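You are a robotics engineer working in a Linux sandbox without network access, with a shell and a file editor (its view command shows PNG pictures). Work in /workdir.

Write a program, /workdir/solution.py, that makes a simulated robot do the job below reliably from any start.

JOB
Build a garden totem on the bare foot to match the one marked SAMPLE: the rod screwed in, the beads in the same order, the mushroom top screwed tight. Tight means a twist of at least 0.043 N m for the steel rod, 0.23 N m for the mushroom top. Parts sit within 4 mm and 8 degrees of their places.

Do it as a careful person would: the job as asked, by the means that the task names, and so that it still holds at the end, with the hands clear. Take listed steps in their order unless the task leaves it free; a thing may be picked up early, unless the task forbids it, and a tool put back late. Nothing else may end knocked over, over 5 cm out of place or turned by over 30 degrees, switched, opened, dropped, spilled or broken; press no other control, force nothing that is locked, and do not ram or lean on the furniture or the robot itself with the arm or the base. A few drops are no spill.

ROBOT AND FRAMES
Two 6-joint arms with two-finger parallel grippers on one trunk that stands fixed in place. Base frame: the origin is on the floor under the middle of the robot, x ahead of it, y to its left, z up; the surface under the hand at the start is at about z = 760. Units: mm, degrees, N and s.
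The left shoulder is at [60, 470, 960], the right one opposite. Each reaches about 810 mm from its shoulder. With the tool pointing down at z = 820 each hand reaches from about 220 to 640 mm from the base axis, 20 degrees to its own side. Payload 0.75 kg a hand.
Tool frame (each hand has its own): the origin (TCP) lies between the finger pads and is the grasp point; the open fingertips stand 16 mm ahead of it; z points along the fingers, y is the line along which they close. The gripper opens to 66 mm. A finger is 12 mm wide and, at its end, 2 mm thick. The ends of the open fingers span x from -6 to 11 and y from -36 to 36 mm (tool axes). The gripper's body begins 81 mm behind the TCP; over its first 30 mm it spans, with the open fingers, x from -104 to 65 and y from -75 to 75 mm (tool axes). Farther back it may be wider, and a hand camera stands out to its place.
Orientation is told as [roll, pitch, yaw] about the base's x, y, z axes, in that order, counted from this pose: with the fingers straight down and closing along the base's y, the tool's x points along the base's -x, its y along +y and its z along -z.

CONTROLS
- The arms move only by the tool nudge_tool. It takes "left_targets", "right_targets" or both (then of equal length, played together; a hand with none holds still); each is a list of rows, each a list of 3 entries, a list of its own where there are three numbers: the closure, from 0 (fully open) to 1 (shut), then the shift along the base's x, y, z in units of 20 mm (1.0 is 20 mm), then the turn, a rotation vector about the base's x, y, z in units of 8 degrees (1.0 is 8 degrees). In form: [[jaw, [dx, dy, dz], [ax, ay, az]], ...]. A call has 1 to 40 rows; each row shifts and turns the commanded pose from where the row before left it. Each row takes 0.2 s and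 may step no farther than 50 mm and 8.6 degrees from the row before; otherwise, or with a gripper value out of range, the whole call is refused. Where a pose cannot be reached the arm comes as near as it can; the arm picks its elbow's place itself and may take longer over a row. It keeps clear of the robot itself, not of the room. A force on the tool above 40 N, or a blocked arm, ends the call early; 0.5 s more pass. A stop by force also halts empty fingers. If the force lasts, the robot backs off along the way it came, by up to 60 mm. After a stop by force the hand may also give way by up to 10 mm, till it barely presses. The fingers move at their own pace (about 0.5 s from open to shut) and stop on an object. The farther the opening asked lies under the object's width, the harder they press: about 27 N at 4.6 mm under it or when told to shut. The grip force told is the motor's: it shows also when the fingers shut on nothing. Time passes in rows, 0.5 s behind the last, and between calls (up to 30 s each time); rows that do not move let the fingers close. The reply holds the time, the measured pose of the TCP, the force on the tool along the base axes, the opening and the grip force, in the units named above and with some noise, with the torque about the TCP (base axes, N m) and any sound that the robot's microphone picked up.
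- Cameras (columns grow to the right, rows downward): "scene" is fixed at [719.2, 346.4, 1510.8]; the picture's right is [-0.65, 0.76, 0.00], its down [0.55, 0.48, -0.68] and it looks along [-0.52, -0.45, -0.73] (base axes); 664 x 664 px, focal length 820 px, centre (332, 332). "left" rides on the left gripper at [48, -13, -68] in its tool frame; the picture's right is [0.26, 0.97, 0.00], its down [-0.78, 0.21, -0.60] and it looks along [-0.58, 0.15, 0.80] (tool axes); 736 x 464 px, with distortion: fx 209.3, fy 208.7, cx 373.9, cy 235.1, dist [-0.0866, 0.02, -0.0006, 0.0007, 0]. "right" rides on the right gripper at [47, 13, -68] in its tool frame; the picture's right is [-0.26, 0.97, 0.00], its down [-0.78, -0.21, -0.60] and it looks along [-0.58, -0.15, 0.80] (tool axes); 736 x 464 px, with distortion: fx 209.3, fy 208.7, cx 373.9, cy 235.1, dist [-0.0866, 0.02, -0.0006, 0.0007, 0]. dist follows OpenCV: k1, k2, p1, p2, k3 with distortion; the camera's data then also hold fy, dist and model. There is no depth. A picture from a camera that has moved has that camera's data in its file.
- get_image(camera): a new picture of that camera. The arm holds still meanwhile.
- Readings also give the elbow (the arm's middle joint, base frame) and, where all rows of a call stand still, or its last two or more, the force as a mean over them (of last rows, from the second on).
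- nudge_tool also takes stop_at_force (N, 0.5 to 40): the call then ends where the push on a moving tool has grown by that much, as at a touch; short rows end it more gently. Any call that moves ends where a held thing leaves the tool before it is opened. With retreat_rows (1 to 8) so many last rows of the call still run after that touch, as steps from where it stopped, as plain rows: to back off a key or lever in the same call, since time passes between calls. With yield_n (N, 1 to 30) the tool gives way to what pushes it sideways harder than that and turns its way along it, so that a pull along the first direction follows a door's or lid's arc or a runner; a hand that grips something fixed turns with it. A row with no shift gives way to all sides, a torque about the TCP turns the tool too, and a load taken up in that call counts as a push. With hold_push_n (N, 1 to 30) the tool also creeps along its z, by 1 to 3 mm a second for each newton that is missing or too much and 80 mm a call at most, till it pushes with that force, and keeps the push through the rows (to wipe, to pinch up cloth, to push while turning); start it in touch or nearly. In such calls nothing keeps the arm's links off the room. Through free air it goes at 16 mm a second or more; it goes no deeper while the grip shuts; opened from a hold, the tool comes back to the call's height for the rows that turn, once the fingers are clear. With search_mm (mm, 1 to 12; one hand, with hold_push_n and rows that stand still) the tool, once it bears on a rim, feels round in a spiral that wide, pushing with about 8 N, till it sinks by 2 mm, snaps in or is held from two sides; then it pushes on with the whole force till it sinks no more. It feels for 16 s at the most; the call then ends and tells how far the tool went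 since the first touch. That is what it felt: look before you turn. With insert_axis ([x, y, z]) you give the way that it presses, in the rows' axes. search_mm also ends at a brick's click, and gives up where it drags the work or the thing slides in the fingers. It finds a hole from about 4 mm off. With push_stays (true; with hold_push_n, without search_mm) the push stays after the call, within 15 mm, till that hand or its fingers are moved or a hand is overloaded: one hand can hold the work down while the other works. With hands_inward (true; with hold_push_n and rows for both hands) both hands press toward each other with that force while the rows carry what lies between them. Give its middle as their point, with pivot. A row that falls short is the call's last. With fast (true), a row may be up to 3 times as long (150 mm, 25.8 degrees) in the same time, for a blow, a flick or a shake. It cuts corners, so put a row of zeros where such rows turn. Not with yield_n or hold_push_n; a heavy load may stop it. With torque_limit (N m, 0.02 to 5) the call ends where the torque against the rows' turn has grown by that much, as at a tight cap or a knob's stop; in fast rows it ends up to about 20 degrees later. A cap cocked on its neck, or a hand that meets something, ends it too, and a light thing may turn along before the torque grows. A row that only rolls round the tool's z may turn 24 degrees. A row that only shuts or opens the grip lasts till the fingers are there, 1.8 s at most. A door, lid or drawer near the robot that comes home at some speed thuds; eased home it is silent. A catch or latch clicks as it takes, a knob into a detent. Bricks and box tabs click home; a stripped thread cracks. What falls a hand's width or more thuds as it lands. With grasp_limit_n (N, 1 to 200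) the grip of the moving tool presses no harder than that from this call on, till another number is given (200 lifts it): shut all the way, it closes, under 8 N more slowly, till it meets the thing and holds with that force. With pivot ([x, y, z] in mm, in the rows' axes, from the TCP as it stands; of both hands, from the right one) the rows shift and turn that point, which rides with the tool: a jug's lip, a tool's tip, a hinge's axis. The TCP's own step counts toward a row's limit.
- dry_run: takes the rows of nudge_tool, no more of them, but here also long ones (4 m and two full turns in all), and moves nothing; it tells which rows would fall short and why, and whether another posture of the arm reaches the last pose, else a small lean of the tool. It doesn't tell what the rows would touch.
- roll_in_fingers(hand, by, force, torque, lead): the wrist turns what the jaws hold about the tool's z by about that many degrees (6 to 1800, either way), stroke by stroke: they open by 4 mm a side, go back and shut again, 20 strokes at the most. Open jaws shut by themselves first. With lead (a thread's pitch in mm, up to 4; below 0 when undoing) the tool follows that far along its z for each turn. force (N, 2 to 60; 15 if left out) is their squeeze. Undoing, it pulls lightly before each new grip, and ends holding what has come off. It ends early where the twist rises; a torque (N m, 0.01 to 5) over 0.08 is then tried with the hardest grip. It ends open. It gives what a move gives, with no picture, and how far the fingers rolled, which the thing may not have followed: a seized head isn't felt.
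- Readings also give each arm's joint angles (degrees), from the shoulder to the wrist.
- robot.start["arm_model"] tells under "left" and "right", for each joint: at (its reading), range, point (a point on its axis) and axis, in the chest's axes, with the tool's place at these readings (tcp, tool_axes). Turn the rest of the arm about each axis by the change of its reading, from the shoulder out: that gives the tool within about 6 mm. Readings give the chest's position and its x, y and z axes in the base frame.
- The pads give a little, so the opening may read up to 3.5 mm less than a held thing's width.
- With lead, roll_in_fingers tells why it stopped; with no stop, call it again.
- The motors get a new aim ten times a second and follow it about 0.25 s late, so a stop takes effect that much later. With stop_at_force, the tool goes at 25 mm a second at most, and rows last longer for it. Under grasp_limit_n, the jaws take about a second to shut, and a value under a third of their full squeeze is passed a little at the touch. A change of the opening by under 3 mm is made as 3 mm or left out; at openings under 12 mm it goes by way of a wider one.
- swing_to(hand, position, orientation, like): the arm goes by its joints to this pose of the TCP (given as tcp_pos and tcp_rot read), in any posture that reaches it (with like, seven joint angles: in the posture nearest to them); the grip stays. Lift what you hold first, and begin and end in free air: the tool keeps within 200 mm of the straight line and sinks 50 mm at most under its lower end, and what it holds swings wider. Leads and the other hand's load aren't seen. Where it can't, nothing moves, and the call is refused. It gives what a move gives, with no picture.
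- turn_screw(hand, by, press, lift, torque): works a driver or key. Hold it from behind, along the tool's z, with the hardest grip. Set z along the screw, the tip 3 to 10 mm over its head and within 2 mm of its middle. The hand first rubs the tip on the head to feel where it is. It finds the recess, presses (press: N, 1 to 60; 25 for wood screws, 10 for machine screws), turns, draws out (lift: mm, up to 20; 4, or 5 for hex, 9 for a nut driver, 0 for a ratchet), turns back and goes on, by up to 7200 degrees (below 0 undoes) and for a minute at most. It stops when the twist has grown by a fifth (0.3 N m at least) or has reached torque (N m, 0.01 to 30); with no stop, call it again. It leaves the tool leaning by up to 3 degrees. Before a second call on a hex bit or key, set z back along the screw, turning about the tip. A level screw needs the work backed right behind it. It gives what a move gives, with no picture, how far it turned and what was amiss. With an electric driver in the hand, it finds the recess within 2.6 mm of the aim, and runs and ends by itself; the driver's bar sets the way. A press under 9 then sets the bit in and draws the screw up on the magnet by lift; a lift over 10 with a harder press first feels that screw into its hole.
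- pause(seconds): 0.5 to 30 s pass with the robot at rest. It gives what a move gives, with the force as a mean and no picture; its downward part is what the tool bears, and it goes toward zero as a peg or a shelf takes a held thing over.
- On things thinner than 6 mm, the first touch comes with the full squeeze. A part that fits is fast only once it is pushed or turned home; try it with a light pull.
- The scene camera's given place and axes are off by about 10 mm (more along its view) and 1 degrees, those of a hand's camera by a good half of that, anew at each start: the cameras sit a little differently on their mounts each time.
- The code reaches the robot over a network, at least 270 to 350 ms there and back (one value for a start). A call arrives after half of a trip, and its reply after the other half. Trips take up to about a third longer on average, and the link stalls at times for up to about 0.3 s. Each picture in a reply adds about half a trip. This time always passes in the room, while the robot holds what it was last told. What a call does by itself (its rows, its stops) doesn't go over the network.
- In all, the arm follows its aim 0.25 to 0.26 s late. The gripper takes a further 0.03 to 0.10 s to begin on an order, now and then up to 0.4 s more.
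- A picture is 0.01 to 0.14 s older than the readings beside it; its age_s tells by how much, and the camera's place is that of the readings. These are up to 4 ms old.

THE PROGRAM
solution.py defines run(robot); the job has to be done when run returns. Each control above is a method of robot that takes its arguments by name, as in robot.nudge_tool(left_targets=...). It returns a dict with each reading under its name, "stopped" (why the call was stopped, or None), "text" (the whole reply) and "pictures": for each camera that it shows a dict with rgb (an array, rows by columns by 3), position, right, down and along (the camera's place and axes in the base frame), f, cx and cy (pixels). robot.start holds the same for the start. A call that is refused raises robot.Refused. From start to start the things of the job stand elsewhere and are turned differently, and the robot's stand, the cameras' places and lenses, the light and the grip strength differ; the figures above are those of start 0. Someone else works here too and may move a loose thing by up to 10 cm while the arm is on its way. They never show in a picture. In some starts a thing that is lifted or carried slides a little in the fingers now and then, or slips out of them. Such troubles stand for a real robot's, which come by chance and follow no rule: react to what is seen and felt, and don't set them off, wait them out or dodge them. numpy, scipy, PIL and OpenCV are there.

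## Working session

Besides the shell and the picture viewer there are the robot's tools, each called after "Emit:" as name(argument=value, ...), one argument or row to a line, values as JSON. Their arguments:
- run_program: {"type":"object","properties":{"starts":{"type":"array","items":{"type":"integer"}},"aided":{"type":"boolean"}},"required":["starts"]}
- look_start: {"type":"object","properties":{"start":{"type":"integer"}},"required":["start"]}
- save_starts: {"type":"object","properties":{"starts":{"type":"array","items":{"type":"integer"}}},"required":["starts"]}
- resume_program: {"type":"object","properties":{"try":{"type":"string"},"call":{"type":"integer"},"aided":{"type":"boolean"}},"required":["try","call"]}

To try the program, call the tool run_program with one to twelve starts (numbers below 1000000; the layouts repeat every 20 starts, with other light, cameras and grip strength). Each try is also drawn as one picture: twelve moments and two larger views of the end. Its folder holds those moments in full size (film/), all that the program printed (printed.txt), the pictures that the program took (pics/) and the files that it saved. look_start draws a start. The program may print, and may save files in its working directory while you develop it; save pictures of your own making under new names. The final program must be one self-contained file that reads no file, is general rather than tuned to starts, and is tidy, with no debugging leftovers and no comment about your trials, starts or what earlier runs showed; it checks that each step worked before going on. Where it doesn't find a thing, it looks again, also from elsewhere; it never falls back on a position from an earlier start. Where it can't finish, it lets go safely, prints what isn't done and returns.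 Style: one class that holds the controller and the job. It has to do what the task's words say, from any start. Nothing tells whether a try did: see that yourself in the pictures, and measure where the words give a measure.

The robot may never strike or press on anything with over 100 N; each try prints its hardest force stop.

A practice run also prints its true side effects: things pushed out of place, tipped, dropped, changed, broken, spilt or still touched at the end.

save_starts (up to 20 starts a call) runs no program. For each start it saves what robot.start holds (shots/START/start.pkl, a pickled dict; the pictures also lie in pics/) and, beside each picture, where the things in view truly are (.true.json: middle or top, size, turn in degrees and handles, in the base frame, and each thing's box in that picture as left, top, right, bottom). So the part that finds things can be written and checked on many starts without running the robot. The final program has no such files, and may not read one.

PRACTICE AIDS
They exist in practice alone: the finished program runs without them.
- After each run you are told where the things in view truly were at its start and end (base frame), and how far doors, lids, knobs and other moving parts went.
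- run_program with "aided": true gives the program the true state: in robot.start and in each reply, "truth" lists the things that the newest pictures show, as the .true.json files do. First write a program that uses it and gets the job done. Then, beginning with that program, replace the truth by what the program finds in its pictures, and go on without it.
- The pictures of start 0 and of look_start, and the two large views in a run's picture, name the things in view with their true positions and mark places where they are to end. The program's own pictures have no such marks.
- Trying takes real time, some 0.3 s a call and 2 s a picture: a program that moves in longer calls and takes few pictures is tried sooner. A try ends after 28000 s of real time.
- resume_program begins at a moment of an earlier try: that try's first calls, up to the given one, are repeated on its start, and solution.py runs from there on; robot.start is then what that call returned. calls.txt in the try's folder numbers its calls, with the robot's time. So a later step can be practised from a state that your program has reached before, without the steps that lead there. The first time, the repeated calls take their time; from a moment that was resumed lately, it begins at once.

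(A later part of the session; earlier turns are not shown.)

```bash
cd /workdir; cat src/d_room.py; cat src/e_job.py
```

```text
# Room for the arm

MAP_CELL, MAP_HALF, MARGINS = 2.0, 500.0, (2, 4, 8, 14, 22)


def height_maps(bodies):
    """The height of the table and of what is on it, with everything widened by each of the margins."""
    heights = np.full((int(2 * MAP_HALF / MAP_CELL) + 1,) * 2, -BOARD_THICKNESS, np.float32)
    fixed = [body.corners for body in BOARD if body.paint != "paper"]
    for corners in sorted(fixed + bodies, key=lambda corners: corners[:, 2].max()):
        cv2.fillConvexPoly(heights, cv2.convexHull(cells_of(corners)), float(corners[:, 2].max()))
    sizes = [2 * int(margin / MAP_CELL) + 1 for margin in MARGINS]
    return np.stack([cv2.dilate(heights, cv2.getStructuringElement(cv2.MORPH_ELLIPSE, (size, size))) for size in sizes])


def cells_of(points):
    return np.round(np.clip(points[:, :2] + MAP_HALF, 0, 2 * MAP_HALF) / MAP_CELL).astype(np.int32)


def headroom(maps, points):
    """For each margin, how far the points keep above everything."""
    columns, rows = cells_of(points).T
    return (points[:, 2] - maps[:, rows, columns]).min(1)


def gripper_points(opening):
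    """Points all over those faces of the gripper that can meet something, in the tool's frame."""
    fingers = np.array(finger_corners(opening, -81.0))
    lengthwise = fingers[:, :4] + np.linspace(0, 1, 25)[:, None, None, None] * (fingers[:, 4:] - fingers[:, :4])
    across = (lengthwise + lengthwise[:, :, [1, 3, 0, 2]]) / 2
    return np.concatenate([lengthwise.reshape(-1, 3), across.reshape(-1, 3),
                           box(np.linspace(-104, 65, 22), np.linspace(-75, 75, 19), (-81,)),
                           box(np.linspace(30, 68, 5), np.linspace(-34, 34, 8), (-60,)),
                           box((-104, 65), np.linspace(-75, 75, 12), (-96, -111, -130, -150)),
                           circle(24) * 55 - 180 * Z, circle(24) * 55 - 220 * Z])


def arm_points(arm, q, tool_points):
    """The given points on the tool, and points under the forearm, in the board's frame."""
    tool = true_pose(arm.hand, arm.model, q)
    forearm = about_z(q[0] - arm.model[9]) @ about_y(q[1] + q[2])
    underside = box((45,), (-40, -20, 0, 20, 40), np.arange(0, -FOREARM, -20))
    return np.r_[posed(tool_points, tool), tool.place - HAND * tool.axes[:, 2] + underside @ forearm.T]


def ease_of(arm, maps, tool_points, places, axes):
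    """How well the arm can pass these places with these tool axes: from 1 down, or None if it can't."""
    qs = [joints_for(arm, place, axes) for place in places]
    if not all(in_range(q) for q in qs):
        return None
    room = np.min([headroom(maps, arm_points(arm, q, tool_points)) for q in qs], 0) > 1.5
    if not room[0]:
        return None
    limits = np.minimum(qs - JOINT_MIN, JOINT_MAX - qs).min() / (12 * DEG)
    twist = np.abs(qs)[:, [3, 5]].max(0) @ [0.2, 0.1]
    return [0.0, 0.5, 0.8, 0.95, 1.0][room.sum() - 1] - 0.3 * max(1 - limits, 0) - twist


def line_between(arm, start, place, axes, step=25.0, swing=8 * DEG):
    """Joint angles along the straight way from a pose to another."""
    vector = turn_vector(axes @ start.axes.T)
    count = int(np.ceil(max(np.linalg.norm(place - start.place) / step, np.linalg.norm(vector) / swing, 1)))
    poses = [(start.place + share * (place - start.place), turn(share * vector) @ start.axes)
             for share in np.arange(1, count + 1) / count]
    return [joints_for(arm, within_reach(arm, *pose), pose[1]) for pose in poses]


def route_between(arm, maps, tool_points, start, place, axes):
    """Joint angles straight up, across at the lowest safe height, and straight down."""
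    goal = Record(place=place, axes=axes)
    for height in np.arange(40, 400, 20):
        up, down = (line_between(arm, end, end.place + Z * max(height - end.place[2], 0), end.axes)
                    for end in (start, goal))
        count = 2 + int((np.abs(down[-1] - up[-1]) / np.array([3.5, 3.5, 4, 6, 6, 7]) / DEG).max())
        across = np.linspace(up[-1], down[-1], count)
        if all(in_range(q, 4 * DEG) and headroom(maps, arm_points(arm, q, tool_points))[-1] > 15 for q in across):
            return up + list(across[1:]) + down[-2::-1] + [joints_for(arm, place, axes)]
    raise RuntimeError("no free way for the " + arm.hand + " arm")


# The controller and the job

MODEL_DOUBT = np.r_[np.array([1, 0.7, 0.7, 2, 1.5, 3.5]) * DEG, 25, 25, 1.5, 6 * DEG]
MODEL_DRIFT = np.r_[np.array([0.15, 0.15, 0.2, 0.6, 0.4, 0.6]) * DEG, 0.3, 0.3, 0, 0.05 * DEG]
MOUNT_DOUBT, FOOT_PLAY = np.repeat([0.3, 0.002], 3), np.array([0.7, 0.7, 0.02])
PARKING = {"left": np.array([280.0, 470, 1100]), "right": np.array([280.0, -470, 1100])}
SEARCH_SPOTS = [(-60, 130), (-60, -130), (40, 0), (-140, 0), (40, 260), (-120, 280), (60, -130), (-120, -280),
                (160, 130), (160, -100), (0, -320), (0, 400)]
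PLACING_LEANS, SETTING_LEANS = (-22 * DEG, 48 * DEG), (-42 * DEG, 54 * DEG)
CLEARLY_SEEN, BOARD_SEEN = 0.42, 0.33


class TotemBuilder:
    """Steers both arms by what their cameras see of the board, and builds the totem with them."""

    def __init__(self, robot):
        self.robot, self.reply = robot, robot.start
        self.arms = [Record(hand=hand, model=np.r_[np.zeros(8), BOARD_LEVEL, 0], doubt=np.diag(MODEL_DOUBT ** 2),
                            seen=read_joints(robot.start, hand), command=None, trim=np.zeros((2, 6)),
                            opening=FULL_OPENING, mount=None, white=None, part=None, held=None, parked=False)
                     for hand in SHOULDER]
        self.foot = np.zeros(3)
        self.poses = {ROD.name: upright_at(HOLDER + Z * ROD_LENGTH / 2)}
        self.parts = {part.name: part for part in [ROD, TOP] + BEADS}
        self.order, self.built = [], []

    # Moving

    def joints(self, arm):
        return read_joints(self.reply, arm.hand)

    def tool(self, arm):
        return true_pose(arm.hand, arm.model, self.joints(arm))

    def reading(self, arm, name):
        return np.array(self.reply[arm.hand + "_" + name], float)

    def anchor(self, arm):
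        """Sets the arm's command to where the arm is, so that the command is known."""
        if arm.command is None:
            q = self.joints(arm)
            command = q + dead_band(q)[0]
            place, axes, _ = forward(arm.hand, command)
            angles = Rotation.from_matrix(axes @ DOWN).as_euler("xyz", degrees=True)
            self.reply = self.robot.swing_to(hand=arm.hand, position=place.tolist(), orientation=angles.tolist(),
                                             like=self.reading(arm, "joint angles").tolist())
            arm.command = command

    def nudge(self, arm, steps, **options):
        jaw = float(np.clip(1 - arm.opening / FULL_OPENING, 0, 1))
        rows = [[jaw, (shift / 20).tolist(), (vector / (8 * DEG)).tolist()] for shift, vector in steps]
        for first in range(0, len(rows), 40):
            self.reply = self.robot.nudge_tool(**{arm.hand + "_targets": rows[first:first + 40]}, **options)
            if self.reply["stopped"]:
                arm.command = None
                raise RuntimeError(self.reply["stopped"])

    def send(self, arm, commands, rests=1, fast=False):
        """Plays joint commands as rows of tool steps."""
        poses, steps = [forward(arm.hand, q) for q in [arm.command] + commands], []
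        for (place, axes, _), (next_place, next_axes, _) in zip(poses, poses[1:]):
            shift, vector = next_place - place, turn_vector(next_axes @ axes.T)
            count = 1 + int(max(np.linalg.norm(shift) / 48, np.linalg.norm(vector) / ((25 if fast else 8.4) * DEG)))
            steps += [(shift / count, vector / count)] * count
        arm.command = commands[-1]
        self.nudge(arm, steps + [np.zeros((2, 3))] * rests, fast=fast)

    def steer(self, arm, route, free=True, **options):
        """Leads the joints along a route, allowing for their sag and friction; a free move refines that."""
        self.anchor(arm)
        q = self.joints(arm)
        middle, half = dead_band(q)
        side, run, commands = np.clip((arm.command - q - middle) / half, -1, 1), np.zeros(6), []
        for step in np.diff([q] + route, axis=0):
            q = q + step
            side, run = np.clip(side + step / (0.04 * DEG), -1, 1), np.where(step * run >= 0, run + step, step)
            middle, half = dead_band(q)
            commands.append(q + middle + side * half + np.where(side > 0, arm.trim[1], arm.trim[0]))
        self.send(arm, commands, **options)
        if free:
            short = np.clip(q - self.joints(arm), -0.007, 0.007) * (np.abs(run) > DEG)
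            arm.command = arm.command - 0.45 * short
            arm.trim += 0.12 * short * np.sign(run) * [[-1], [1]]

    def slide(self, arm, place, axes, step=25.0, free=True):
        self.steer(arm, line_between(arm, self.tool(arm), place, axes, step), free)

    def travel(self, arm, place, axes):
        """Goes to a pose over everything on the table, with the other arm out of the way."""
        for other in self.arms:
            if other is not arm:
                self.park(other)
        arm.parked = False
        self.steer(arm, route_between(arm, self.maps(), self.load_points(arm), self.tool(arm), place, axes))

    def park(self, arm):
        if not arm.parked:
            goal = true_pose(arm.hand, arm.model, inverse(arm.hand, PARKING[arm.hand], DOWN))
            self.steer(arm, route_between(arm, self.maps(), self.load_points(arm), self.tool(arm), **vars(goal)))
            arm.parked = True

    def settle(self, arm, place, axes, point=GRIP_POINT, leeway=0.8, tries=5):
        """Takes out what a move has left over at a point of the tool, with as few joints as will do."""
        self.anchor(arm)
        scale = 1 / np.array([leeway, leeway, 2, 1.2 * DEG, 1.2 * DEG, 2 * DEG])
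        last_way, last_q = np.zeros(6), self.joints(arm)
        for _ in range(tries):
            q, tool = self.joints(arm), self.tool(arm)
            miss = scale * np.r_[place + axes @ point - posed(point, tool), turn_vector(axes @ tool.axes.T)]
            if np.linalg.norm(miss) < 1.2:
                return
            shifts, turns = about_z(-arm.model[9]) @ forward(arm.hand, q + arm.model[:6])[2].reshape(2, 3, 6)
            step = fewest_joints(np.r_[shifts + np.cross(turns.T, axes @ point).T, turns] * scale[:, None], miss)
            way, (middle, half) = np.sign(step), dead_band(q)
            command = np.where(way == 0, (arm.command + q + middle) / 2,
                               q + step + middle + way * half + np.where(way > 0, arm.trim[1], arm.trim[0]))
            stuck = (way != 0) & (way == last_way) & (np.abs(q - last_q) < 0.06 * DEG)
            last_way, last_q = way, q
            self.send(arm, [np.where(stuck, way * np.maximum(way * command, way * arm.command + JOINT_JERK), command)])

    def sink(self, arm, place, axes, depth):
        """Goes down from a pose in small steps; True if something stops it before that depth."""
        least = np.inf
        for down in np.linspace(0, depth, 2 + int(depth / 3))[1:]:
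            self.slide(arm, place - Z * down, axes, free=False)
            push = self.reading(arm, "wrist_force")[2]
            least, short = min(least, push), self.tool(arm).place[2] - place[2] + down
            if short > 4.5 or (short > 2 and push > max(least, 3) + 4.5):
                return True
        return False

    def set_jaws(self, arm, opening, force=FULL_GRIP):
        arm.opening = opening
        self.nudge(arm, [np.zeros((2, 3))], grasp_limit_n=force)

    def grips(self, arm, part):
        return -7 < self.reading(arm, "grip_width") - 2 * part.radius < 2.5 and self.reading(arm, "grip_width") > 3.5

    def maps(self, without=None):
        return height_maps([posed(self.parts[name].bulk, pose) for name, pose in self.poses.items()
                            if self.parts[name] is not without])

    def load_points(self, arm):
        points = gripper_points(self.reading(arm, "grip_width"))
        return np.r_[points, posed(arm.part.bulk, arm.held)] if arm.part else points

    # Looking

    def photograph(self, arm):
        return make_view(self.robot.get_image(camera=arm.hand)["pictures"][arm.hand])

    def hiding(self, arm):
        """The corners of the bodies that may hide some of the board from the arm's camera."""
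        tool = self.tool(arm)
        carried = list(finger_corners(self.reading(arm, "grip_width"), -45.0))
        carried += [posed(arm.part.bulk, arm.held)] if arm.part else []
        return ([posed(corners, tool) for corners in carried]
                + [posed(self.parts[name].bulk, pose) for name, pose in self.poses.items()])

    def align(self, arm, view, model, doubt, rough):
        """The arm's model, its doubt and the view as a fit of the board corrects them, with the fit's quality."""
        def seen_with(model):
            tool = true_pose(arm.hand, model, self.joints(arm))
            return placed(view, posed(arm.mount.eye, tool), tool.axes @ arm.mount.axes)

        expected, probes = seen_with(model), [seen_with(model + step) for step in np.eye(10) * 1e-4]
        white = measure_white(expected)
        view.white = expected.white = arm.white if white is None else white
        if view.white is None:
            return Record(quality=0.0)
        effect = np.stack([np.r_[probe.eye - expected.eye, turn_vector(probe.axes @ expected.axes.T)] / 1e-4
                           for probe in probes], 1)
        view_doubt, prior = effect @ doubt @ effect.T + np.diag(MOUNT_DOUBT ** 2), np.diag(np.r_[[0] * 6, FOOT_PLAY ** 2])
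        prior[:6, :6] = view_doubt
        solids = BOARD + [solid(corners, edged=False) for corners in self.hiding(arm)]
        state, covariance, quality = fit_board(expected, solids, search_board(expected)[0] if rough else np.zeros(6), prior)
        gain = doubt @ effect.T @ np.linalg.inv(view_doubt)
        return Record(model=model + gain @ state[:6], doubt=doubt - gain @ (view_doubt - covariance[:6, :6]) @ gain.T,
                      view=shifted(expected, state), foot=state[6:] * FLAT, quality=quality)

    def lock_on(self, arm, view, boards):
        """Tries rough poses of the board on a view and adopts the best, if the board truly shows there."""
        doubt = np.diag(MODEL_DOUBT ** 2)
        fits = [self.align(arm, view, np.r_[np.zeros(6), board], doubt, True) for board in boards]
        fit = max(fits, key=lambda fit: fit.quality)
        if fit.quality < BOARD_SEEN:
            return False
        fit = self.align(arm, view, fit.model, doubt, False)
        arm.model, arm.doubt, arm.white, arm.seen = fit.model, fit.doubt, fit.view.white, self.joints(arm)
        self.note_parts(fit.view)
        return True

    def look(self, arm):
        """Takes a picture, corrects the arm's model by it and notes where the loose parts lie."""
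        view, q = self.photograph(arm), self.joints(arm)
        doubt = arm.doubt + np.diag(MODEL_DRIFT * min(1, 0.15 + 2 * np.abs(q - arm.seen).max())) ** 2
        fit = self.align(arm, view, arm.model, doubt, False)
        if fit.quality < BOARD_SEEN:
            other = self.align(arm, view, arm.model, doubt + np.diag(MODEL_DOUBT ** 2) / 4, True)
            fit = other if other.quality > max(BOARD_SEEN, fit.quality + 0.1) else fit
        arm.model, arm.doubt, arm.white, arm.seen, self.foot = fit.model, fit.doubt, fit.view.white, q, fit.foot
        self.note_parts(fit.view)
        return fit.view

    def note_parts(self, view):
        sort_colours(view)
        view.found = {}
        for part in BEADS + [TOP]:
            if all(part is not other for other in self.built + [arm.part for arm in self.arms]):
                pose = find_resting(view, part)
                if pose and pose.quality > CLEARLY_SEEN:
                    self.poses[part.name] = view.found[part.name] = pose

    def find_board(self):
        """Finds each camera's seat on its gripper, and the board, from higher up if need be."""
        for arm in self.arms:
            view = make_view(self.reply["pictures"][arm.hand])
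            arm.mount = find_mount(relative(view, *read_pose(self.reply, arm.hand)), self.reading(arm, "grip_width"))
        lost, known = list(self.arms), []
        for out, aside, lean in ((400, 190, 10), (470, 190, 25), (330, 260, 0), (450, 330, 20)):
            for arm in lost:
                side = np.sign(SHOULDER[arm.hand][1])
                goal = inverse(arm.hand, np.array([out, side * aside, 1100]), leaning(-side * 30 * DEG, lean * DEG))
                self.steer(arm, list(np.linspace(self.joints(arm), goal, 10)[1:]))
            views = {arm.hand: self.photograph(arm) for arm in lost}
            for arm in lost * 2:
                view = views[arm.hand]
                if arm.white is None and self.lock_on(arm, view, known or guess_board_poses(view, 3)):
                    known = [arm.model[6:]]
            lost = [arm for arm in lost if arm.white is None]
            if not lost:
                return
        raise RuntimeError("the board isn't found")

    def view_spot(self, spot, distance, lean, aside=0.0):
        """Looks at a spot from about this distance and lean, with the arm that does so best."""
        maps, choices = self.maps(), []
        for arm in self.arms:
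            points = self.load_points(arm)
            for swing, more, farther in itertools.product(np.arange(-60, 61, 20) * DEG, (0, 0.2, 0.4), (0, 60, 130)):
                axes = leaning(heading(spot - shoulder_of(arm)) + aside + swing, lean + more)
                place = spot - axes @ (arm.mount.eye + (distance + farther) * unit(Z - 0.25 * X))
                ease = ease_of(arm, maps, points, [place, place - 30 * Z], axes)
                if ease is not None:
                    choices.append((ease - abs(swing) / 2 - more - farther / 200 - 0.3 * arm.parked, arm, place, axes))
        if not choices:
            return None
        _, arm, place, axes = max(choices, key=lambda choice: choice[0])
        self.travel(arm, place, axes)
        return self.look(arm)

    def read_sample(self):
        for aside in (0, 0.6, -0.6):
            view = self.view_spot(SAMPLE + 95 * Z, 230, 40 * DEG, aside)
            self.order = view and read_order(view, SAMPLE)
            if self.order:
                return
        raise RuntimeError("the sample's beads can't be made out")

    def find(self, part):
        """Where a part lies; if that isn't known, looks for it from one place after another."""
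        for spot in SEARCH_SPOTS:
            if part.name in self.poses:
                break
            self.view_spot(np.r_[spot, 0.0], 330, 5 * DEG)
        if part.name not in self.poses:
            raise RuntimeError("the " + part.name + " isn't found")
        return self.poses[part.name]

    # Planning

    def plan_placing(self, arm, part, held, maps, turns=np.arange(-100, 101, 10) * DEG):
        """The best tool axes that hold a part upright over the foot, with their ease; None if there are none."""
        flip = tilt_to(held.axes[:, 2] * (1 if part is TOP or part is ROD else -np.sign(held.axes[2, 2]))).T
        if not PLACING_LEANS[0] <= lean_of(flip) <= PLACING_LEANS[1]:
            return None
        high = (FOOT_HEIGHT if part is ROD else ROD_TIP) + part.height / 2
        points, choices = gripper_points(min(2 * part.radius + 14, FULL_OPENING)), []
        for swing in turns:
            axes = about_z(heading(-shoulder_of(arm)) + swing - heading(-flip[:, 1]) + np.pi / 2 * -1) @ flip
            place = Z * high - axes @ held.place
            depths = (-10, 10) if part is TOP or part is ROD else (-10, part.height + 5, part.height + 25)
            ease = ease_of(arm, maps, points, [place - Z * depth for depth in depths], axes)
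            if ease is not None:
                choices.append(Record(axes=axes, ease=ease))
        return max(choices, key=lambda choice: choice.ease, default=None)
```

```bash
cd /workdir; cat dev/ctl.py; cat dev/p9.py; cat src/u.py
```

```text
from v1 import *
from kin import *
JUMP = np.radians([.08, .1, .15, .18, .18, .2])
def band(q):
    fore = FORE * np.sin(q[1] + q[2]); reach = UP * np.sin(q[1] + BEND) + fore
    return np.radians([0, -.00256 * reach, -.0015 * fore, 0, -.1, 0]), np.radians([.14, .1 + .00157 * reach, .45, .15, .2, .2])
PRIOR = np.r_[np.radians([1, .7, .7, 2, 1.5, 3.5]), 1, 1, 1, np.radians(.1)]
DRIFT = np.radians([.15, .15, .2, .6, .4, .6])
def solve2(fun, off, sc, x, S0, sigs):
    W = np.linalg.inv(S0); sd = np.sqrt(np.diag(S0))
    for sig in sigs:
        p = fun(x); J = np.stack([(fun(x + h) - p) for h in np.diag(sd * 1e-3)], 1) * 1e3 / sd
        r, w = choose(off, sc, p, sig); w = w / max(sig, 1.0) ** 2
        A = J.T @ (J * w[:, None]) + W
        x = x + np.linalg.solve(A, J.T @ (w * r) - W @ x)
    return x, choose(off, sc, fun(x), 1.0)[1], np.linalg.inv(A)
class C:
    def __init__(s, robot, state=None):
        s.r = robot; s.log = [('start', {}, robot.start)]; s.last = robot.start
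        s.arm = {h: NS(x=np.zeros(10), P=np.diag(PRIOR ** 2), seen=joints(s.last, h), trim=np.zeros((2, 6)), cmd=None, jaw=0.0, mount=None) for h in SH}
        if state: s.arm, s.o, s.B = state
        else:
            f = [t for t in s.last['truth'] if 'foot' in t['name']][0]
            s.B = rz(np.radians(f['yaw'] + 90)); s.o = np.array(f['centre']) - [0, 0, 15]
            for h in SH:
                cam, w = in_tool(s.last['pictures'][h], s.last, h)
                x = fit_fingers([(cam, w)], F)[0]; c = moved(cam, x); s.arm[h].mount = (c.c, c.R)
        s.S = [solid(a[0] @ s.B.T + s.o, *a[1:]) for a in board_pts(G)]
        s.states = {}
        for h in SH: s.sync(h); s.arm[h].trim[:] = 0
    def call(s, name, **kw):
        import copy
        s.states[len(s.log) - 1] = copy.deepcopy((s.arm, s.o, s.B))
        r = getattr(s.r, name)(**kw); s.log.append((name, kw, r))
        if 'left_tcp_pos' in r: s.last = r
        ex = [l for l in r['text'].split('\n') if not l.startswith(('left_', 'right_', 'chest', 't:', 'taken', 'left joints', 'right joints', 'truth'))]
        if ex: print('   #', len(s.log) - 1, ex)
        return r
    def q(s, h):
        q = joints(s.last, h); p, R = tool_pose(s.last, h); a, A = fk(h, q); J = fk(h, q, True); W = np.r_[[10.] * 3, [1500.] * 3]
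        return q + np.linalg.solve((J.T * W ** 2) @ J + np.eye(6) * 1500. ** 2, (J.T * W ** 2) @ np.r_[p - a, logm(R @ A.T)])
    def actual(s, h, q, x):
        p, R = fk(h, q + x[:6]); Z = rz(x[9])
        return s.o + Z @ (p - s.o) + x[6:9], Z @ R
    def pose(s, h): return s.actual(h, s.q(h), s.arm[h].x)
    def aim(s, h, p, R):
        x = s.arm[h].x; Z = rz(-x[9])
        return ik(h, s.o + Z @ (p - x[6:9] - s.o), Z @ R) - x[:6]
    def look(s, h, show=True):
        a = s.arm[h]; cam = camera(s.call('get_image', camera=h)['pictures'][h]); q = s.q(h)
        a.P[:6, :6] += np.diag((DRIFT * min(1, 0.15 + np.abs(q - a.seen).max() / 0.5)) ** 2); a.seen = q
        def eye(x):
            p, R = s.actual(h, q, x); return p + R @ a.mount[0], R @ a.mount[1]
        cam.c, cam.R = eye(a.x)
        H = np.stack([np.r_[c - cam.c, logm(R @ cam.R.T)] / 1e-5 for c, R in (eye(a.x + d) for d in np.eye(10) * 1e-5)], 1)
        S0 = H @ a.P @ H.T + np.diag(np.r_[[.3] * 3, [.002] * 3] ** 2)
        cam.white = white(cam, s.S); x = coarse(cam, s.S) if np.trace(S0[3:, 3:]) > 0.03 ** 2 else np.zeros(6)
        for reach, sigs in ((8, (4, 3, 2, 1.5)), (3, (1.2, 0.8, 0.6, 0.6))):
            c = moved(cam, x); e = outline(s.S, c); off, sc = scan(c, s.S, e, reach)
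            x, w, Cv = solve2(lambda x: ((project(moved(cam, x), e.P) - e.px) * e.n).sum(1), off, sc, x, S0, sigs)
        K = a.P @ H.T @ np.linalg.inv(S0); a.x = a.x + K @ x; a.P = a.P - K @ (S0 - Cv) @ K.T
        if show: print(len(s.log) - 1, 'look', h, 'corr', x[:3].round(1), np.degrees(x[3:]).round(1), 'w', w.mean().round(2), 'dq', np.degrees(a.x[:6]).round(2), 'q', np.degrees(q).round(0))
        return moved(cam, x)
    def sync(s, h):
        a = s.arm[h]; q = s.q(h); a.cmd = q + band(q)[0]; p, R = fk(h, a.cmd)
        s.call('swing_to', hand=h, position=list(p), orientation=list(Rot.from_matrix(R @ R0).as_euler('xyz', degrees=True)))
    def send(s, h, cmds, hold=1, **kw):
        a = s.arm[h]; rows = []; p, R = fk(h, a.cmd)
        for c in cmds:
            p1, R1 = fk(h, c); d = p1 - p; w = np.degrees(logm(R1 @ R.T)); p, R = p1, R1
            n = int(max(1, np.ceil(np.linalg.norm(d) / 48), np.ceil(np.linalg.norm(w) / (25 if kw.get('fast') else 8.4))))
            rows += [[a.jaw, list(d / n / 20), list(w / n / 8)]] * n
        rows += [[a.jaw, [0, 0, 0], [0, 0, 0]]] * hold; a.cmd = cmds[-1]
        for i in range(0, len(rows), 40):
            r = s.call('nudge_tool', **{h + '_targets': rows[i:i + 40]}, **kw)
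            if r['stopped']: break
        return r
    def trace(s, h, qs, free=True, **kw):
        a = s.arm[h]; q = s.q(h); mid, half = band(q); side = np.clip((a.cmd - q - mid) / half, -1, 1); cmds = []; run = np.zeros(6)
        for g in qs:
            d = g - q; q = g; side = np.clip(side + d / np.radians(.04), -1, 1); mid, half = band(q); run = np.where(d * run >= 0, run + d, d)
            cmds.append(q + mid + side * half + np.where(side > 0, a.trim[1], a.trim[0]))
        r = s.send(h, cmds, **kw)
        if free and not r['stopped']:
            k = np.abs(run) > np.radians(1); e = np.clip(q - s.q(h), -.007, .007); a.cmd = a.cmd - 0.45 * k * e; a.trim += 0.12 * k * e * np.sign(run) * [[-1], [1]]
        return r
    def follow(s, h, path, step=25, astep=7, **kw):
        p, R = s.pose(h); qs = []
        for p1, R1 in path:
            p1 = np.array(p1, float); w = logm(R1 @ R.T); n = int(max(1, np.ceil(np.linalg.norm(p1 - p) / step), np.ceil(np.degrees(np.linalg.norm(w)) / astep)))
            qs += [s.aim(h, p + (p1 - p) * t, rv(w * t) @ R) for t in np.arange(1, n + 1) / n]; p, R = p1, R1
        return s.trace(h, qs, **kw)
    def miss(s, h, p, R, at=np.zeros(3)):
        a, A = s.pose(h); return np.r_[p + R @ at - a - A @ at, np.degrees(logm(R @ A.T))]
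    def settle(s, h, p, R, tol=(.8, .8, 2, 1, 1, 1.5), at=np.zeros(3), n=6):
        a = s.arm[h]; W = 1 / np.array(tol); was = np.zeros(6); q0 = s.q(h); es = []
        for i in range(n + 1):
            e = s.miss(h, p, R, at) * W; es.append(round(float(np.linalg.norm(e)), 1))
            if np.linalg.norm(e) < 1.2 or i == n: break
            q = s.q(h); J = fk(h, q + a.x[:6], True); J[:3] += np.cross(J[3:].T, R @ at).T; J[3:] *= 180 / np.pi; J *= W[:, None]; best = (np.inf,)
            for m in range(1, 64):
                k = m >> np.arange(6) & 1 > 0; d = np.zeros(6); d[k] = np.linalg.solve(J[:, k].T @ J[:, k] + np.eye(k.sum()) * 30, J[:, k].T @ e)
                d = np.sign(d) * np.maximum(np.abs(d), 1.5 * JUMP); cost = ((e - J @ d) ** 2).sum() + ((J * JUMP)[:, k] ** 2).sum()
                if cost < best[0]: best = cost, d
            d = best[1]; mid, half = band(q); sg = np.sign(d); stuck = (sg == was) & (np.abs(q - q0) < np.radians(.06))
            c = np.where(sg == 0, (a.cmd + q + mid) / 2, q + d + mid + sg * half + np.where(sg > 0, a.trim[1], a.trim[0]))
            c = np.where(stuck & (sg != 0), sg * np.maximum(sg * c, sg * a.cmd + JUMP), c); was, q0 = sg, q
            if s.send(h, [c])['stopped']: break
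        return es
    def go(s, h, p, R, fine=False, **kw):
        p = np.array(p, float); s.follow(h, [(p, R)], **kw); e = s.miss(h, p, R)
        es = s.settle(h, p, R, **(fine if isinstance(fine, dict) else {})) if fine else ''
        s.show(h, 'go %s %s' % (e.round(1), es))
    def grip(s, h, w, show=True, **kw):
        s.arm[h].jaw = float(np.clip(1 - w / 66, 0, 1))
        r = s.call('nudge_tool', **{h + '_targets': [[s.arm[h].jaw, [0, 0, 0], [0, 0, 0]]] * 1}, **kw)
        if show: s.show(h, 'grip')
        return r
    def show(s, h, tag=''):
        p, R = s.pose(h); r = s.last
        print(len(s.log) - 1, tag, 'p', p.round(1), 'z', R[:, 2].round(3), 'F', r[h + '_wrist_force'], 'T', r[h + '_wrist_torque'], 'w', r[h + '_grip_width'], r[h + '_grasp_force'], r['stopped'] or '')
    def true(s, name):
        for n, kw, r in s.log[::-1]:
            for t in r.get('truth', []):
                if name in t['name']: return NS(p=np.array(t['centre']), yaw=t['yaw'], tilt=t['tilt'], z=t['foot_top_z'])
    def truth(s, *names, cam=None):
        r = s.call('get_image', camera=cam) if cam else s.log[-1][2]
        for t in r['truth']:
            if any(n in t['name'] for n in names): print('    ', len(s.log) - 1, t['name'], t['centre'], 'yaw', t['yaw'], 'tilt', t['tilt'], t['foot_top_z'])
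def run(robot):
    np.set_printoptions(suppress=True, linewidth=200)
    s = C(robot, STATE)
    try: main(s)
    finally: pickle.dump((s.log, s.states), open('log.pkl', 'wb'))
up = np.array([0, 0, 1.]); GP = np.array([2, 0, 7.])
def at(P, R, g=GP): return P - R @ g
def setup(s):
    h = 'left'; foot = s.o * [1, 1, 0]
    az = np.degrees(np.arctan2(*(foot - SH[h])[1::-1])); D = np.linalg.norm((foot - SH[h])[:2]); tilt, half = (0, 120) if D < 550 else (30, 48)
    return h, foot, az, tilt, half
def strokes(s, n, zg, wopen, name, limit=None, push=4, looks=2, force=200):
    h, foot, az, tilt, half = setup(s); kw = dict(astep=20, fast=True) if tilt == 0 else dict(astep=8)
    for i in range(n):
        s.grip(h, wopen, False); z = zg(); c = foot + up * z
        s.follow(h, [(at(c, orient(b, tilt)), orient(b, tilt)) for b in np.linspace(azimuth(s, h), az + half, 14)[1:]], **kw)
        if i < looks: s.look(h, False); R = orient(az + half, tilt); s.settle(h, at(c, R), R, (1, 1, 3, 1.5, 1.5, 3))
        s.grip(h, 0, False, grasp_limit_n=force); y0 = s.true(name).yaw; T = []
        bs = np.linspace(az + half, az - half, 14)[1:]
        r = s.follow(h, [(at(c - up * push, orient(b, tilt)), orient(b, tilt)) for b in bs], free=False, hold=2, **kw, **({'torque_limit': limit} if limit else {}))
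        t = s.true(name); f = s.true('foot'); e = s.miss(h, at(c, orient(az - half, tilt)), orient(az - half, tilt))
        print(len(s.log) - 1, 'stroke', i, 'turn', round((y0 - t.yaw) % 360), t.p, t.tilt, 'foot', f.p, f.yaw, f.tilt, 'e', e.round(1), 'Fz', r[h + '_wrist_force'][2], 'Tz', r[h + '_wrist_torque'][2], 'g', r[h + '_grip_width'], r[h + '_grasp_force'], r['stopped'] or '')
        if r['stopped']: s.grip(h, wopen, False); s.sync(h); return
        if i < looks: s.look(h, False)
def azimuth(s, h):
    R = s.pose(h)[1]; h, foot, az, tilt, half = setup(s)
    return az + (np.degrees(np.arctan2(-R[0, 1], R[1, 1])) - az + 180) % 360 - 180


def main(s):
    h, foot, az, tilt, half = setup(s); c = foot + up * 942
    def turn(b0, b1, force, n, **kw):
        s.grip(h, 62, False); s.follow(h, [(at(c, orient(b, 0)), orient(b, 0)) for b in np.linspace(azimuth(s, h), b0, 14)[1:]], astep=24, fast=True)
        s.grip(h, 0, False, grasp_limit_n=force); tot = 0
        for k in range(n):
            y0 = s.true('mushroom').yaw; bs = np.linspace(azimuth(s, h), b0 + (b1 - b0) * (k + 1) / n, 2 + int(abs(b1 - b0) / n / 20))[1:]
            r = s.follow(h, [(at(c - up * 2, orient(b, 0)), orient(b, 0)) for b in bs], free=False, hold=0, **kw)
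            t = s.true('mushroom'); f = s.true('foot'); d = round((y0 - t.yaw + 60) % 360 - 60); tot += d
            print(len(s.log) - 1, force, 'turn', d, t.z, t.tilt, 'foot', f.p, f.yaw, f.tilt, 'board', s.true('board').yaw, 'az %.1f' % (azimuth(s, h) - bs[-1]), 'Fz', r[h + '_wrist_force'][2], 'Tz', r[h + '_wrist_torque'][2], 'g', r[h + '_grip_width'], r[h + '_grasp_force'], r['stopped'] or '')
            if r['stopped']: s.grip(h, 62, False); s.sync(h); break
        return tot
    for i in range(10):
        if turn(az + 120, az - 120, 8, 1, astep=24, fast=True) < 150: break
    for force in (8, 12, 18):
        turn(az + 30, az - 30, force, 3, astep=5)
    for lim in (.2, .3, .5):
        turn(az + 30, az - 30, 200, 1, astep=3, torque_limit=lim)
    turn(az + 90, az - 90, 200, 12, astep=3)
    s.grip(h, 66); s.go(h, foot + up * 1000, orient(az, 0)); s.look(h)
from sol import *
import pickle, json, glob, time
np.set_printoptions(suppress=True, linewidth=200, precision=2)
def save(name, im): cv2.imwrite('/workdir/pics/' + name + '.png', im[..., ::-1])
def draw(view, sets, box=None, k=3):
    im = np.clip(view.rgb, 0, 255).astype(np.uint8)
    x0, y0, x1, y1 = box or (0, 0, im.shape[1], im.shape[0])
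    im = cv2.copyMakeBorder(im, 300, 300, 300, 300, cv2.BORDER_CONSTANT)
    im = cv2.resize(im[y0+300:y1+300, x0+300:x1+300], None, fx=k, fy=k, interpolation=cv2.INTER_CUBIC)
    for pts, col in zip(sets, [(0,255,255),(255,0,255),(255,255,255),(0,0,0)]*9):
        for p in pts:
            if np.abs(p).max()<2000: cv2.circle(im, (int(((p[0] - x0 + .5) * k - .5) * 16), int(((p[1] - y0 + .5) * k - .5) * 16)), 16, col, -1, cv2.LINE_AA, 4)
    return im
def sheet(ims, n):
    ims = ims + [ims[0]*0] * (-len(ims) % n)
    return np.vstack([np.hstack(ims[i:i+n]) for i in range(0, len(ims), n)])
def shot(i):
    s = pickle.load(open('/workdir/shots/%d/start.pkl' % i, 'rb')); T = {}
    for f in glob.glob('/workdir/shots/%d/pics/*.true.json' % i):
        for t in json.load(open(f))['things']: T[t['name']] = t
    return s, list(T.values())
NAMES = {'blue bead':'blue','yellow bead':'yellow','green bead':'green','pink bead':'pink','purple bead':'purple','mushroom top':'top','steel rod':'rod'}
def board_of(truth):
    f = [t for t in truth if 'totem board' in t['name']][0]; B = about_z(np.radians(f['yaw'] + 90))
    return np.array(f['centre']) * FLAT + B @ [30, 0, 0] + 770 * Z, B
def things(truth, o, B): return {NAMES[t['name']]: Record(p=(np.array(t['centre']) - o) @ B, tilt=t['tilt'], yaw=t['yaw']) for t in truth if t['name'] in NAMES}
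def views():
    V=[]
    for d in pickle.load(open('/workdir/src/views.pkl','rb')):
        v=make_view(d['pic']); p,R=d['tool']; v=placed(v,p+R@d['mount'][0],R@d['mount'][1]); v.white=measure_white(v)
        v.tool=d['tool']; v.opening=d['opening']; v.force=d['force']; v.tag='%s/%d'%(d['run'],d['i']); v.parts=things(d['truth'],d['o'],d['B']); v.B=d['B']
        if v.white is None: v.white=V[-1].white
        V.append(v)
    return V
def start_views():
    V=[]
    for i in range(20):
        s,T=shot(i); o,B=board_of(T)
        for h in SHOULDER:
            v=relative(make_view(s['pictures'][h]),o,B); v.white=measure_white(v)
            if v.white is None: continue
            x,m=search_board(v)
            x,C,q=fit_board(v,BOARD,x,np.diag(np.r_[[15]*3,[.06]*3,.7,.7,.02]**2))
            if q>.35:
                w=shifted(v,x); p,R=read_pose(s,h); m=relative(make_view(s['pictures'][h]),p,R); m=find_mount(m,66)
                Rt=w.axes@m.axes.T; w.tool=(w.eye-Rt@m.eye,Rt); w.opening=66; w.force=0; w.tag='shot%d%s'%(i,h[0]); w.parts=things(T,o,B); w.B=B; V.append(w)
    return V
K=dict(zip(['blue','yellow','green','pink','purple','top'],BEADS+[TOP]))
def prep(v): sort_colours(v); return v
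def all_views(): return [prep(v) for v in views()+pickle.load(open('/workdir/src/sviews.pkl','rb'))]
def tilt_of(A): return np.degrees(np.arccos(np.clip(A[2,2],-1,1)))
def show_fit(v,part,f,size=300):
    e=outline(part.solids,relative(v,f.place,f.axes),4); c=project(v,f.place); r=int(36/np.linalg.norm(f.place-v.eye)*209*1.2)
    k=max(1,int(round(size/2/r))); b=(int(c[0])-r,int(c[1])-r,int(c[0])+r,int(c[1])+r)
    return cv2.resize(draw(v,[e.pixels],b,k),(size,size))
def label(im,s): cv2.putText(im,s,(2,12),0,.42,(255,255,255),1,cv2.LINE_AA); return im
```

```bash
cd /workdir; cat dev/p7.py; cat dev/p8.py; ls runs | tail -50; ls runs/$(ls -t runs | head -1); cat shots/0/pics/*scene*.true.json | head -60
```

```text
up = np.array([0, 0, 1.]); GP = np.array([2, 0, 7.])
def at(P, R, g=GP): return P - R @ g
def setup(s):
    h = 'left'; foot = s.o * [1, 1, 0]
    az = np.degrees(np.arctan2(*(foot - SH[h])[1::-1])); D = np.linalg.norm((foot - SH[h])[:2]); tilt, half = (0, 120) if D < 550 else (30, 48)
    return h, foot, az, tilt, half
def strokes(s, n, zg, wopen, name, limit=None, push=4, looks=2, force=200):
    h, foot, az, tilt, half = setup(s); kw = dict(astep=20, fast=True) if tilt == 0 else dict(astep=6)
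    for i in range(n):
        s.grip(h, wopen, False); z = zg(); c = foot + up * z
        s.follow(h, [(at(c, orient(b, tilt)), orient(b, tilt)) for b in np.linspace(azimuth(s, h), az + half, 13)[1:]], **kw)
        if i < looks: s.look(h, False); R = orient(az + half, tilt); s.settle(h, at(c, R), R, (1, 1, 3, 1.5, 1.5, 3))
        s.grip(h, 0, False, grasp_limit_n=force); y0 = s.true(name).yaw; T = []
        bs = np.linspace(az + half, az - half, 13)[1:]
        r = s.follow(h, [(at(c - up * push, orient(b, tilt)), orient(b, tilt)) for b in bs], free=False, hold=2, **kw, **({'torque_limit': limit} if limit else {}))
        t = s.true(name); f = s.true('foot'); e = s.miss(h, at(c, orient(az - half, tilt)), orient(az - half, tilt))
        print(len(s.log) - 1, 'stroke', i, 'turn', round((y0 - t.yaw) % 360), t.p, t.tilt, 'foot', f.p, f.yaw, f.tilt, 'e', e.round(1), 'Fz', r[h + '_wrist_force'][2], 'Tz', r[h + '_wrist_torque'][2], 'g', r[h + '_grip_width'], r[h + '_grasp_force'], r['stopped'] or '')
        if r['stopped']: s.grip(h, wopen, False); s.sync(h); return
        if i < looks: s.look(h, False)
def azimuth(s, h):
    R = s.pose(h)[1]; h, foot, az, tilt, half = setup(s)
    return az + (np.degrees(np.arctan2(-R[0, 1], R[1, 1])) - az + 180) % 360 - 180
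def main(s):
    h, foot, az, tilt, half = setup(s); rod = s.true('rod').p * [1, 1, 0]; R = orient(az, tilt)
    s.go('right', (280, -470, 1100), orient(0, 0), step=40); s.look(h); s.grip(h, 30)
    s.go(h, at(rod + up * 960, R), R); s.look(h)
    s.go(h, at(rod + up * 930, R), R); s.look(h)
    s.go(h, at(rod + up * 892, R), R, True); s.look(h); s.settle(h, at(rod + up * 892, R), R)
    s.grip(h, 0); s.truth('rod')
    s.go(h, at(rod + up * 940, R), R, step=12); s.truth('rod')
    s.go(h, at(foot + up * 940, R), R); s.look(h); s.truth('rod')
    s.go(h, at(foot + up * 928, R), R, True); s.look(h); s.settle(h, at(foot + up * 928, R), R); s.truth('rod')
    s.go(h, at(foot + up * 914, R), R, step=3, free=False); s.truth('rod', 'foot')
    strokes(s, 16 if tilt == 0 else 38, lambda: 912, 20, 'rod')
    s.grip(h, 30); s.go(h, at(foot + up * 970, R), R); s.look(h); s.truth('rod', 'foot')
up = np.array([0, 0, 1.]); GP = np.array([2, 0, 7.])
def at(P, R, g=GP): return P - R @ g
def setup(s):
    h = 'left'; foot = s.o * [1, 1, 0]
    az = np.degrees(np.arctan2(*(foot - SH[h])[1::-1])); D = np.linalg.norm((foot - SH[h])[:2]); tilt, half = (0, 120) if D < 550 else (30, 48)
    return h, foot, az, tilt, half
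def strokes(s, n, zg, wopen, name, limit=None, push=4, looks=2, force=200):
    h, foot, az, tilt, half = setup(s); kw = dict(astep=20, fast=True) if tilt == 0 else dict(astep=8)
    for i in range(n):
        s.grip(h, wopen, False); z = zg(); c = foot + up * z
        s.follow(h, [(at(c, orient(b, tilt)), orient(b, tilt)) for b in np.linspace(azimuth(s, h), az + half, 14)[1:]], **kw)
        if i < looks: s.look(h, False); R = orient(az + half, tilt); s.settle(h, at(c, R), R, (1, 1, 3, 1.5, 1.5, 3))
        s.grip(h, 0, False, grasp_limit_n=force); y0 = s.true(name).yaw; T = []
        bs = np.linspace(az + half, az - half, 14)[1:]
        r = s.follow(h, [(at(c - up * push, orient(b, tilt)), orient(b, tilt)) for b in bs], free=False, hold=2, **kw, **({'torque_limit': limit} if limit else {}))
        t = s.true(name); f = s.true('foot'); e = s.miss(h, at(c, orient(az - half, tilt)), orient(az - half, tilt))
        print(len(s.log) - 1, 'stroke', i, 'turn', round((y0 - t.yaw) % 360), t.p, t.tilt, 'foot', f.p, f.yaw, f.tilt, 'e', e.round(1), 'Fz', r[h + '_wrist_force'][2], 'Tz', r[h + '_wrist_torque'][2], 'g', r[h + '_grip_width'], r[h + '_grasp_force'], r['stopped'] or '')
        if r['stopped']: s.grip(h, wopen, False); s.sync(h); return
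        if i < looks: s.look(h, False)
def azimuth(s, h):
    R = s.pose(h)[1]; h, foot, az, tilt, half = setup(s)
    return az + (np.degrees(np.arctan2(-R[0, 1], R[1, 1])) - az + 180) % 360 - 180

def main(s):
    h, foot, az, tilt0, half = setup(s); level = 800
    for name, H in (('blue', 30), ('yellow', 15), ('green', 36), ('pink', 15), ('purple', 26), ('mushroom', 39)):
        b = s.true(name); p = b.p.copy(); a = np.degrees(np.arctan2(*(p - SH[h])[1::-1])); tilt = 25 if name in ('blue', 'green') else 0
        R = orient(a, tilt); R2 = orient(az, tilt); low = 16 * np.cos(np.radians(tilt)) + 9 * np.sin(np.radians(tilt))
        zc = min(H / 2, 15); p[2] = b.z[0] + zc; g = np.array([2, 0, 7.]); dz = max(0, low + 2.5 - zc + (R @ g)[2]); g = g - R.T @ up * dz
        s.grip(h, 66, False); s.follow(h, [(s.pose(h)[0] * [1, 1, 0] + up * 985, s.pose(h)[1]), (at(p * [1, 1, 0] + up * 950, R), R), (at(p + up * 70, R, g), R)]); s.look(h)
        s.go(h, at(p, R, g), R, True, step=15); s.look(h); s.grip(h, 0); s.truth(name)
        s.follow(h, [(at(p + up * 30, R, g), R), (at(p * [1, 1, 0] + up * 965, R, g), R), (at(foot + up * 965, R2, g), R2)]); s.look(h); s.truth(name)
        c = foot + up * (934 + zc + 6); s.go(h, at(c, R2, g), R2, True); s.look(h); s.truth(name)
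        for i in range(2):
            d = (foot - s.true(name).p) * [1, 1, 0]; c = c + d * 0.8; s.settle(h, at(c, R2, g), R2)
        s.truth(name, 'foot')
        if name == 'mushroom':
            for z in (3, 7, 11, 15): s.go(h, at(c - up * z, R2, g), R2, free=False); s.truth(name)
            break
        s.go(h, at(c - up * 16, R2, g), R2, step=4, free=False); s.truth(name, 'foot')
        z = max(level + zc + 1, 934 - (74 + g[2]) / np.cos(np.radians(tilt)))
        s.go(h, at(c * [1, 1, 0] + up * z, R2, g), R2, step=12, free=False); s.truth(name, 'foot'); s.look(h); s.grip(h, 66); s.truth(name, 'foot'); level += H
    s.look(h); s.truth('mushroom', cam='scene')
002_start1
003_start2
004_start2
005_start2
006_start2
007_start2
008_start2
009_start0
009_start7
010_start2
010_start7
011_start2
012_start2
013_start2
014_start7
015_start20
015_start21
015_start22
015_start23
015_start24
015_start25
015_start27
015_start29
015_start32
015_start34
015_start35
015_start37
calls.txt
film
film.png
log.pkl
pics
printed.txt
solution.py
{"time_s": 0.0, "things": [{"name": "blue bead", "centre": [305.0, -56.0, 785.0], "size": [50.0, 50.0, 30.0], "yaw": 60.0, "tilt": 0, "foot_top_z": [770.0, 800.0], "box": [283, 378, 328, 425]}, {"name": "yellow bead", "centre": [306.0, -153.0, 778.0], "size": [54.0, 54.0, 15.0], "yaw": -118.0, "tilt": 0, "foot_top_z": [770.0, 785.0], "box": [222, 343, 269, 382]}, {"name": "green bead", "centre": [484.0, -146.0, 788.0], "size": [42.0, 42.0, 36.0], "yaw": -23.0, "tilt": 0, "foot_top_z": [770.0, 806.0], "box": [107, 433, 148, 473]}, {"name": "pink bead", "centre": [304.0, 231.0, 768.0], "size": [50.0, 50.0, 15.0], "yaw": 177.0, "tilt": 0, "foot_top_z": [760.0, 775.0], "box": [494, 542, 549, 595]}, {"name": "purple bead", "centre": [450.0, 66.0, 783.0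], "size": [34.0, 34.0, 26.0], "yaw": -89.0, "tilt": 0, "foot_top_z": [770.0, 796.0], "box": [276, 537, 312, 579]}, {"name": "steel rod", "centre": [415.0, -135.0, 842.0], "size": [8.0, 8.0, 144.0], "yaw": -90.0, "tilt": 0, "foot_top_z": [770.0, 914.0], "box": [164, 340, 187, 417]}, {"name": "mushroom top", "centre": [369.0, 152.0, 790.0], "size": [50.0, 50.0, 39.0], "yaw": -52.0, "tilt": 0, "foot_top_z": [770.0, 809.0], "box": [391, 527, 444, 579]}, {"name": "sample totem", "centre": [457.0, -235.0, 866.0], "size": [80.0, 80.0, 192.0], "yaw": -90.0, "tilt": 0, "foot_top_z": [770.0, 962.0], "box": [37, 272, 149, 443]}, {"name": "bare totem foot", "centre": [425.0, -50.0, 785.0], "size": [80.0, 80.0, 30.0], "yaw": -90.0, "tilt": 0, "foot_top_z": [770.0, 800.0], "box": [177, 428, 284, 525]}, {"name": "totem board", "centre": [395.0, -50.0, 780.0], "size": [470.0, 220.0, 40.0], "yaw": -90.0, "tilt": 0, "foot_top_z": [760.0, 800.0], "box": [40, 305, 492, 664]}, {"name": "phone", "centre": [659.0, 183.0, 765.0], "size": [153.0, 76.0, 10.0], "yaw": -126.0, "tilt": 0, "foot_top_z": [760.0, 770.0]}]}
```

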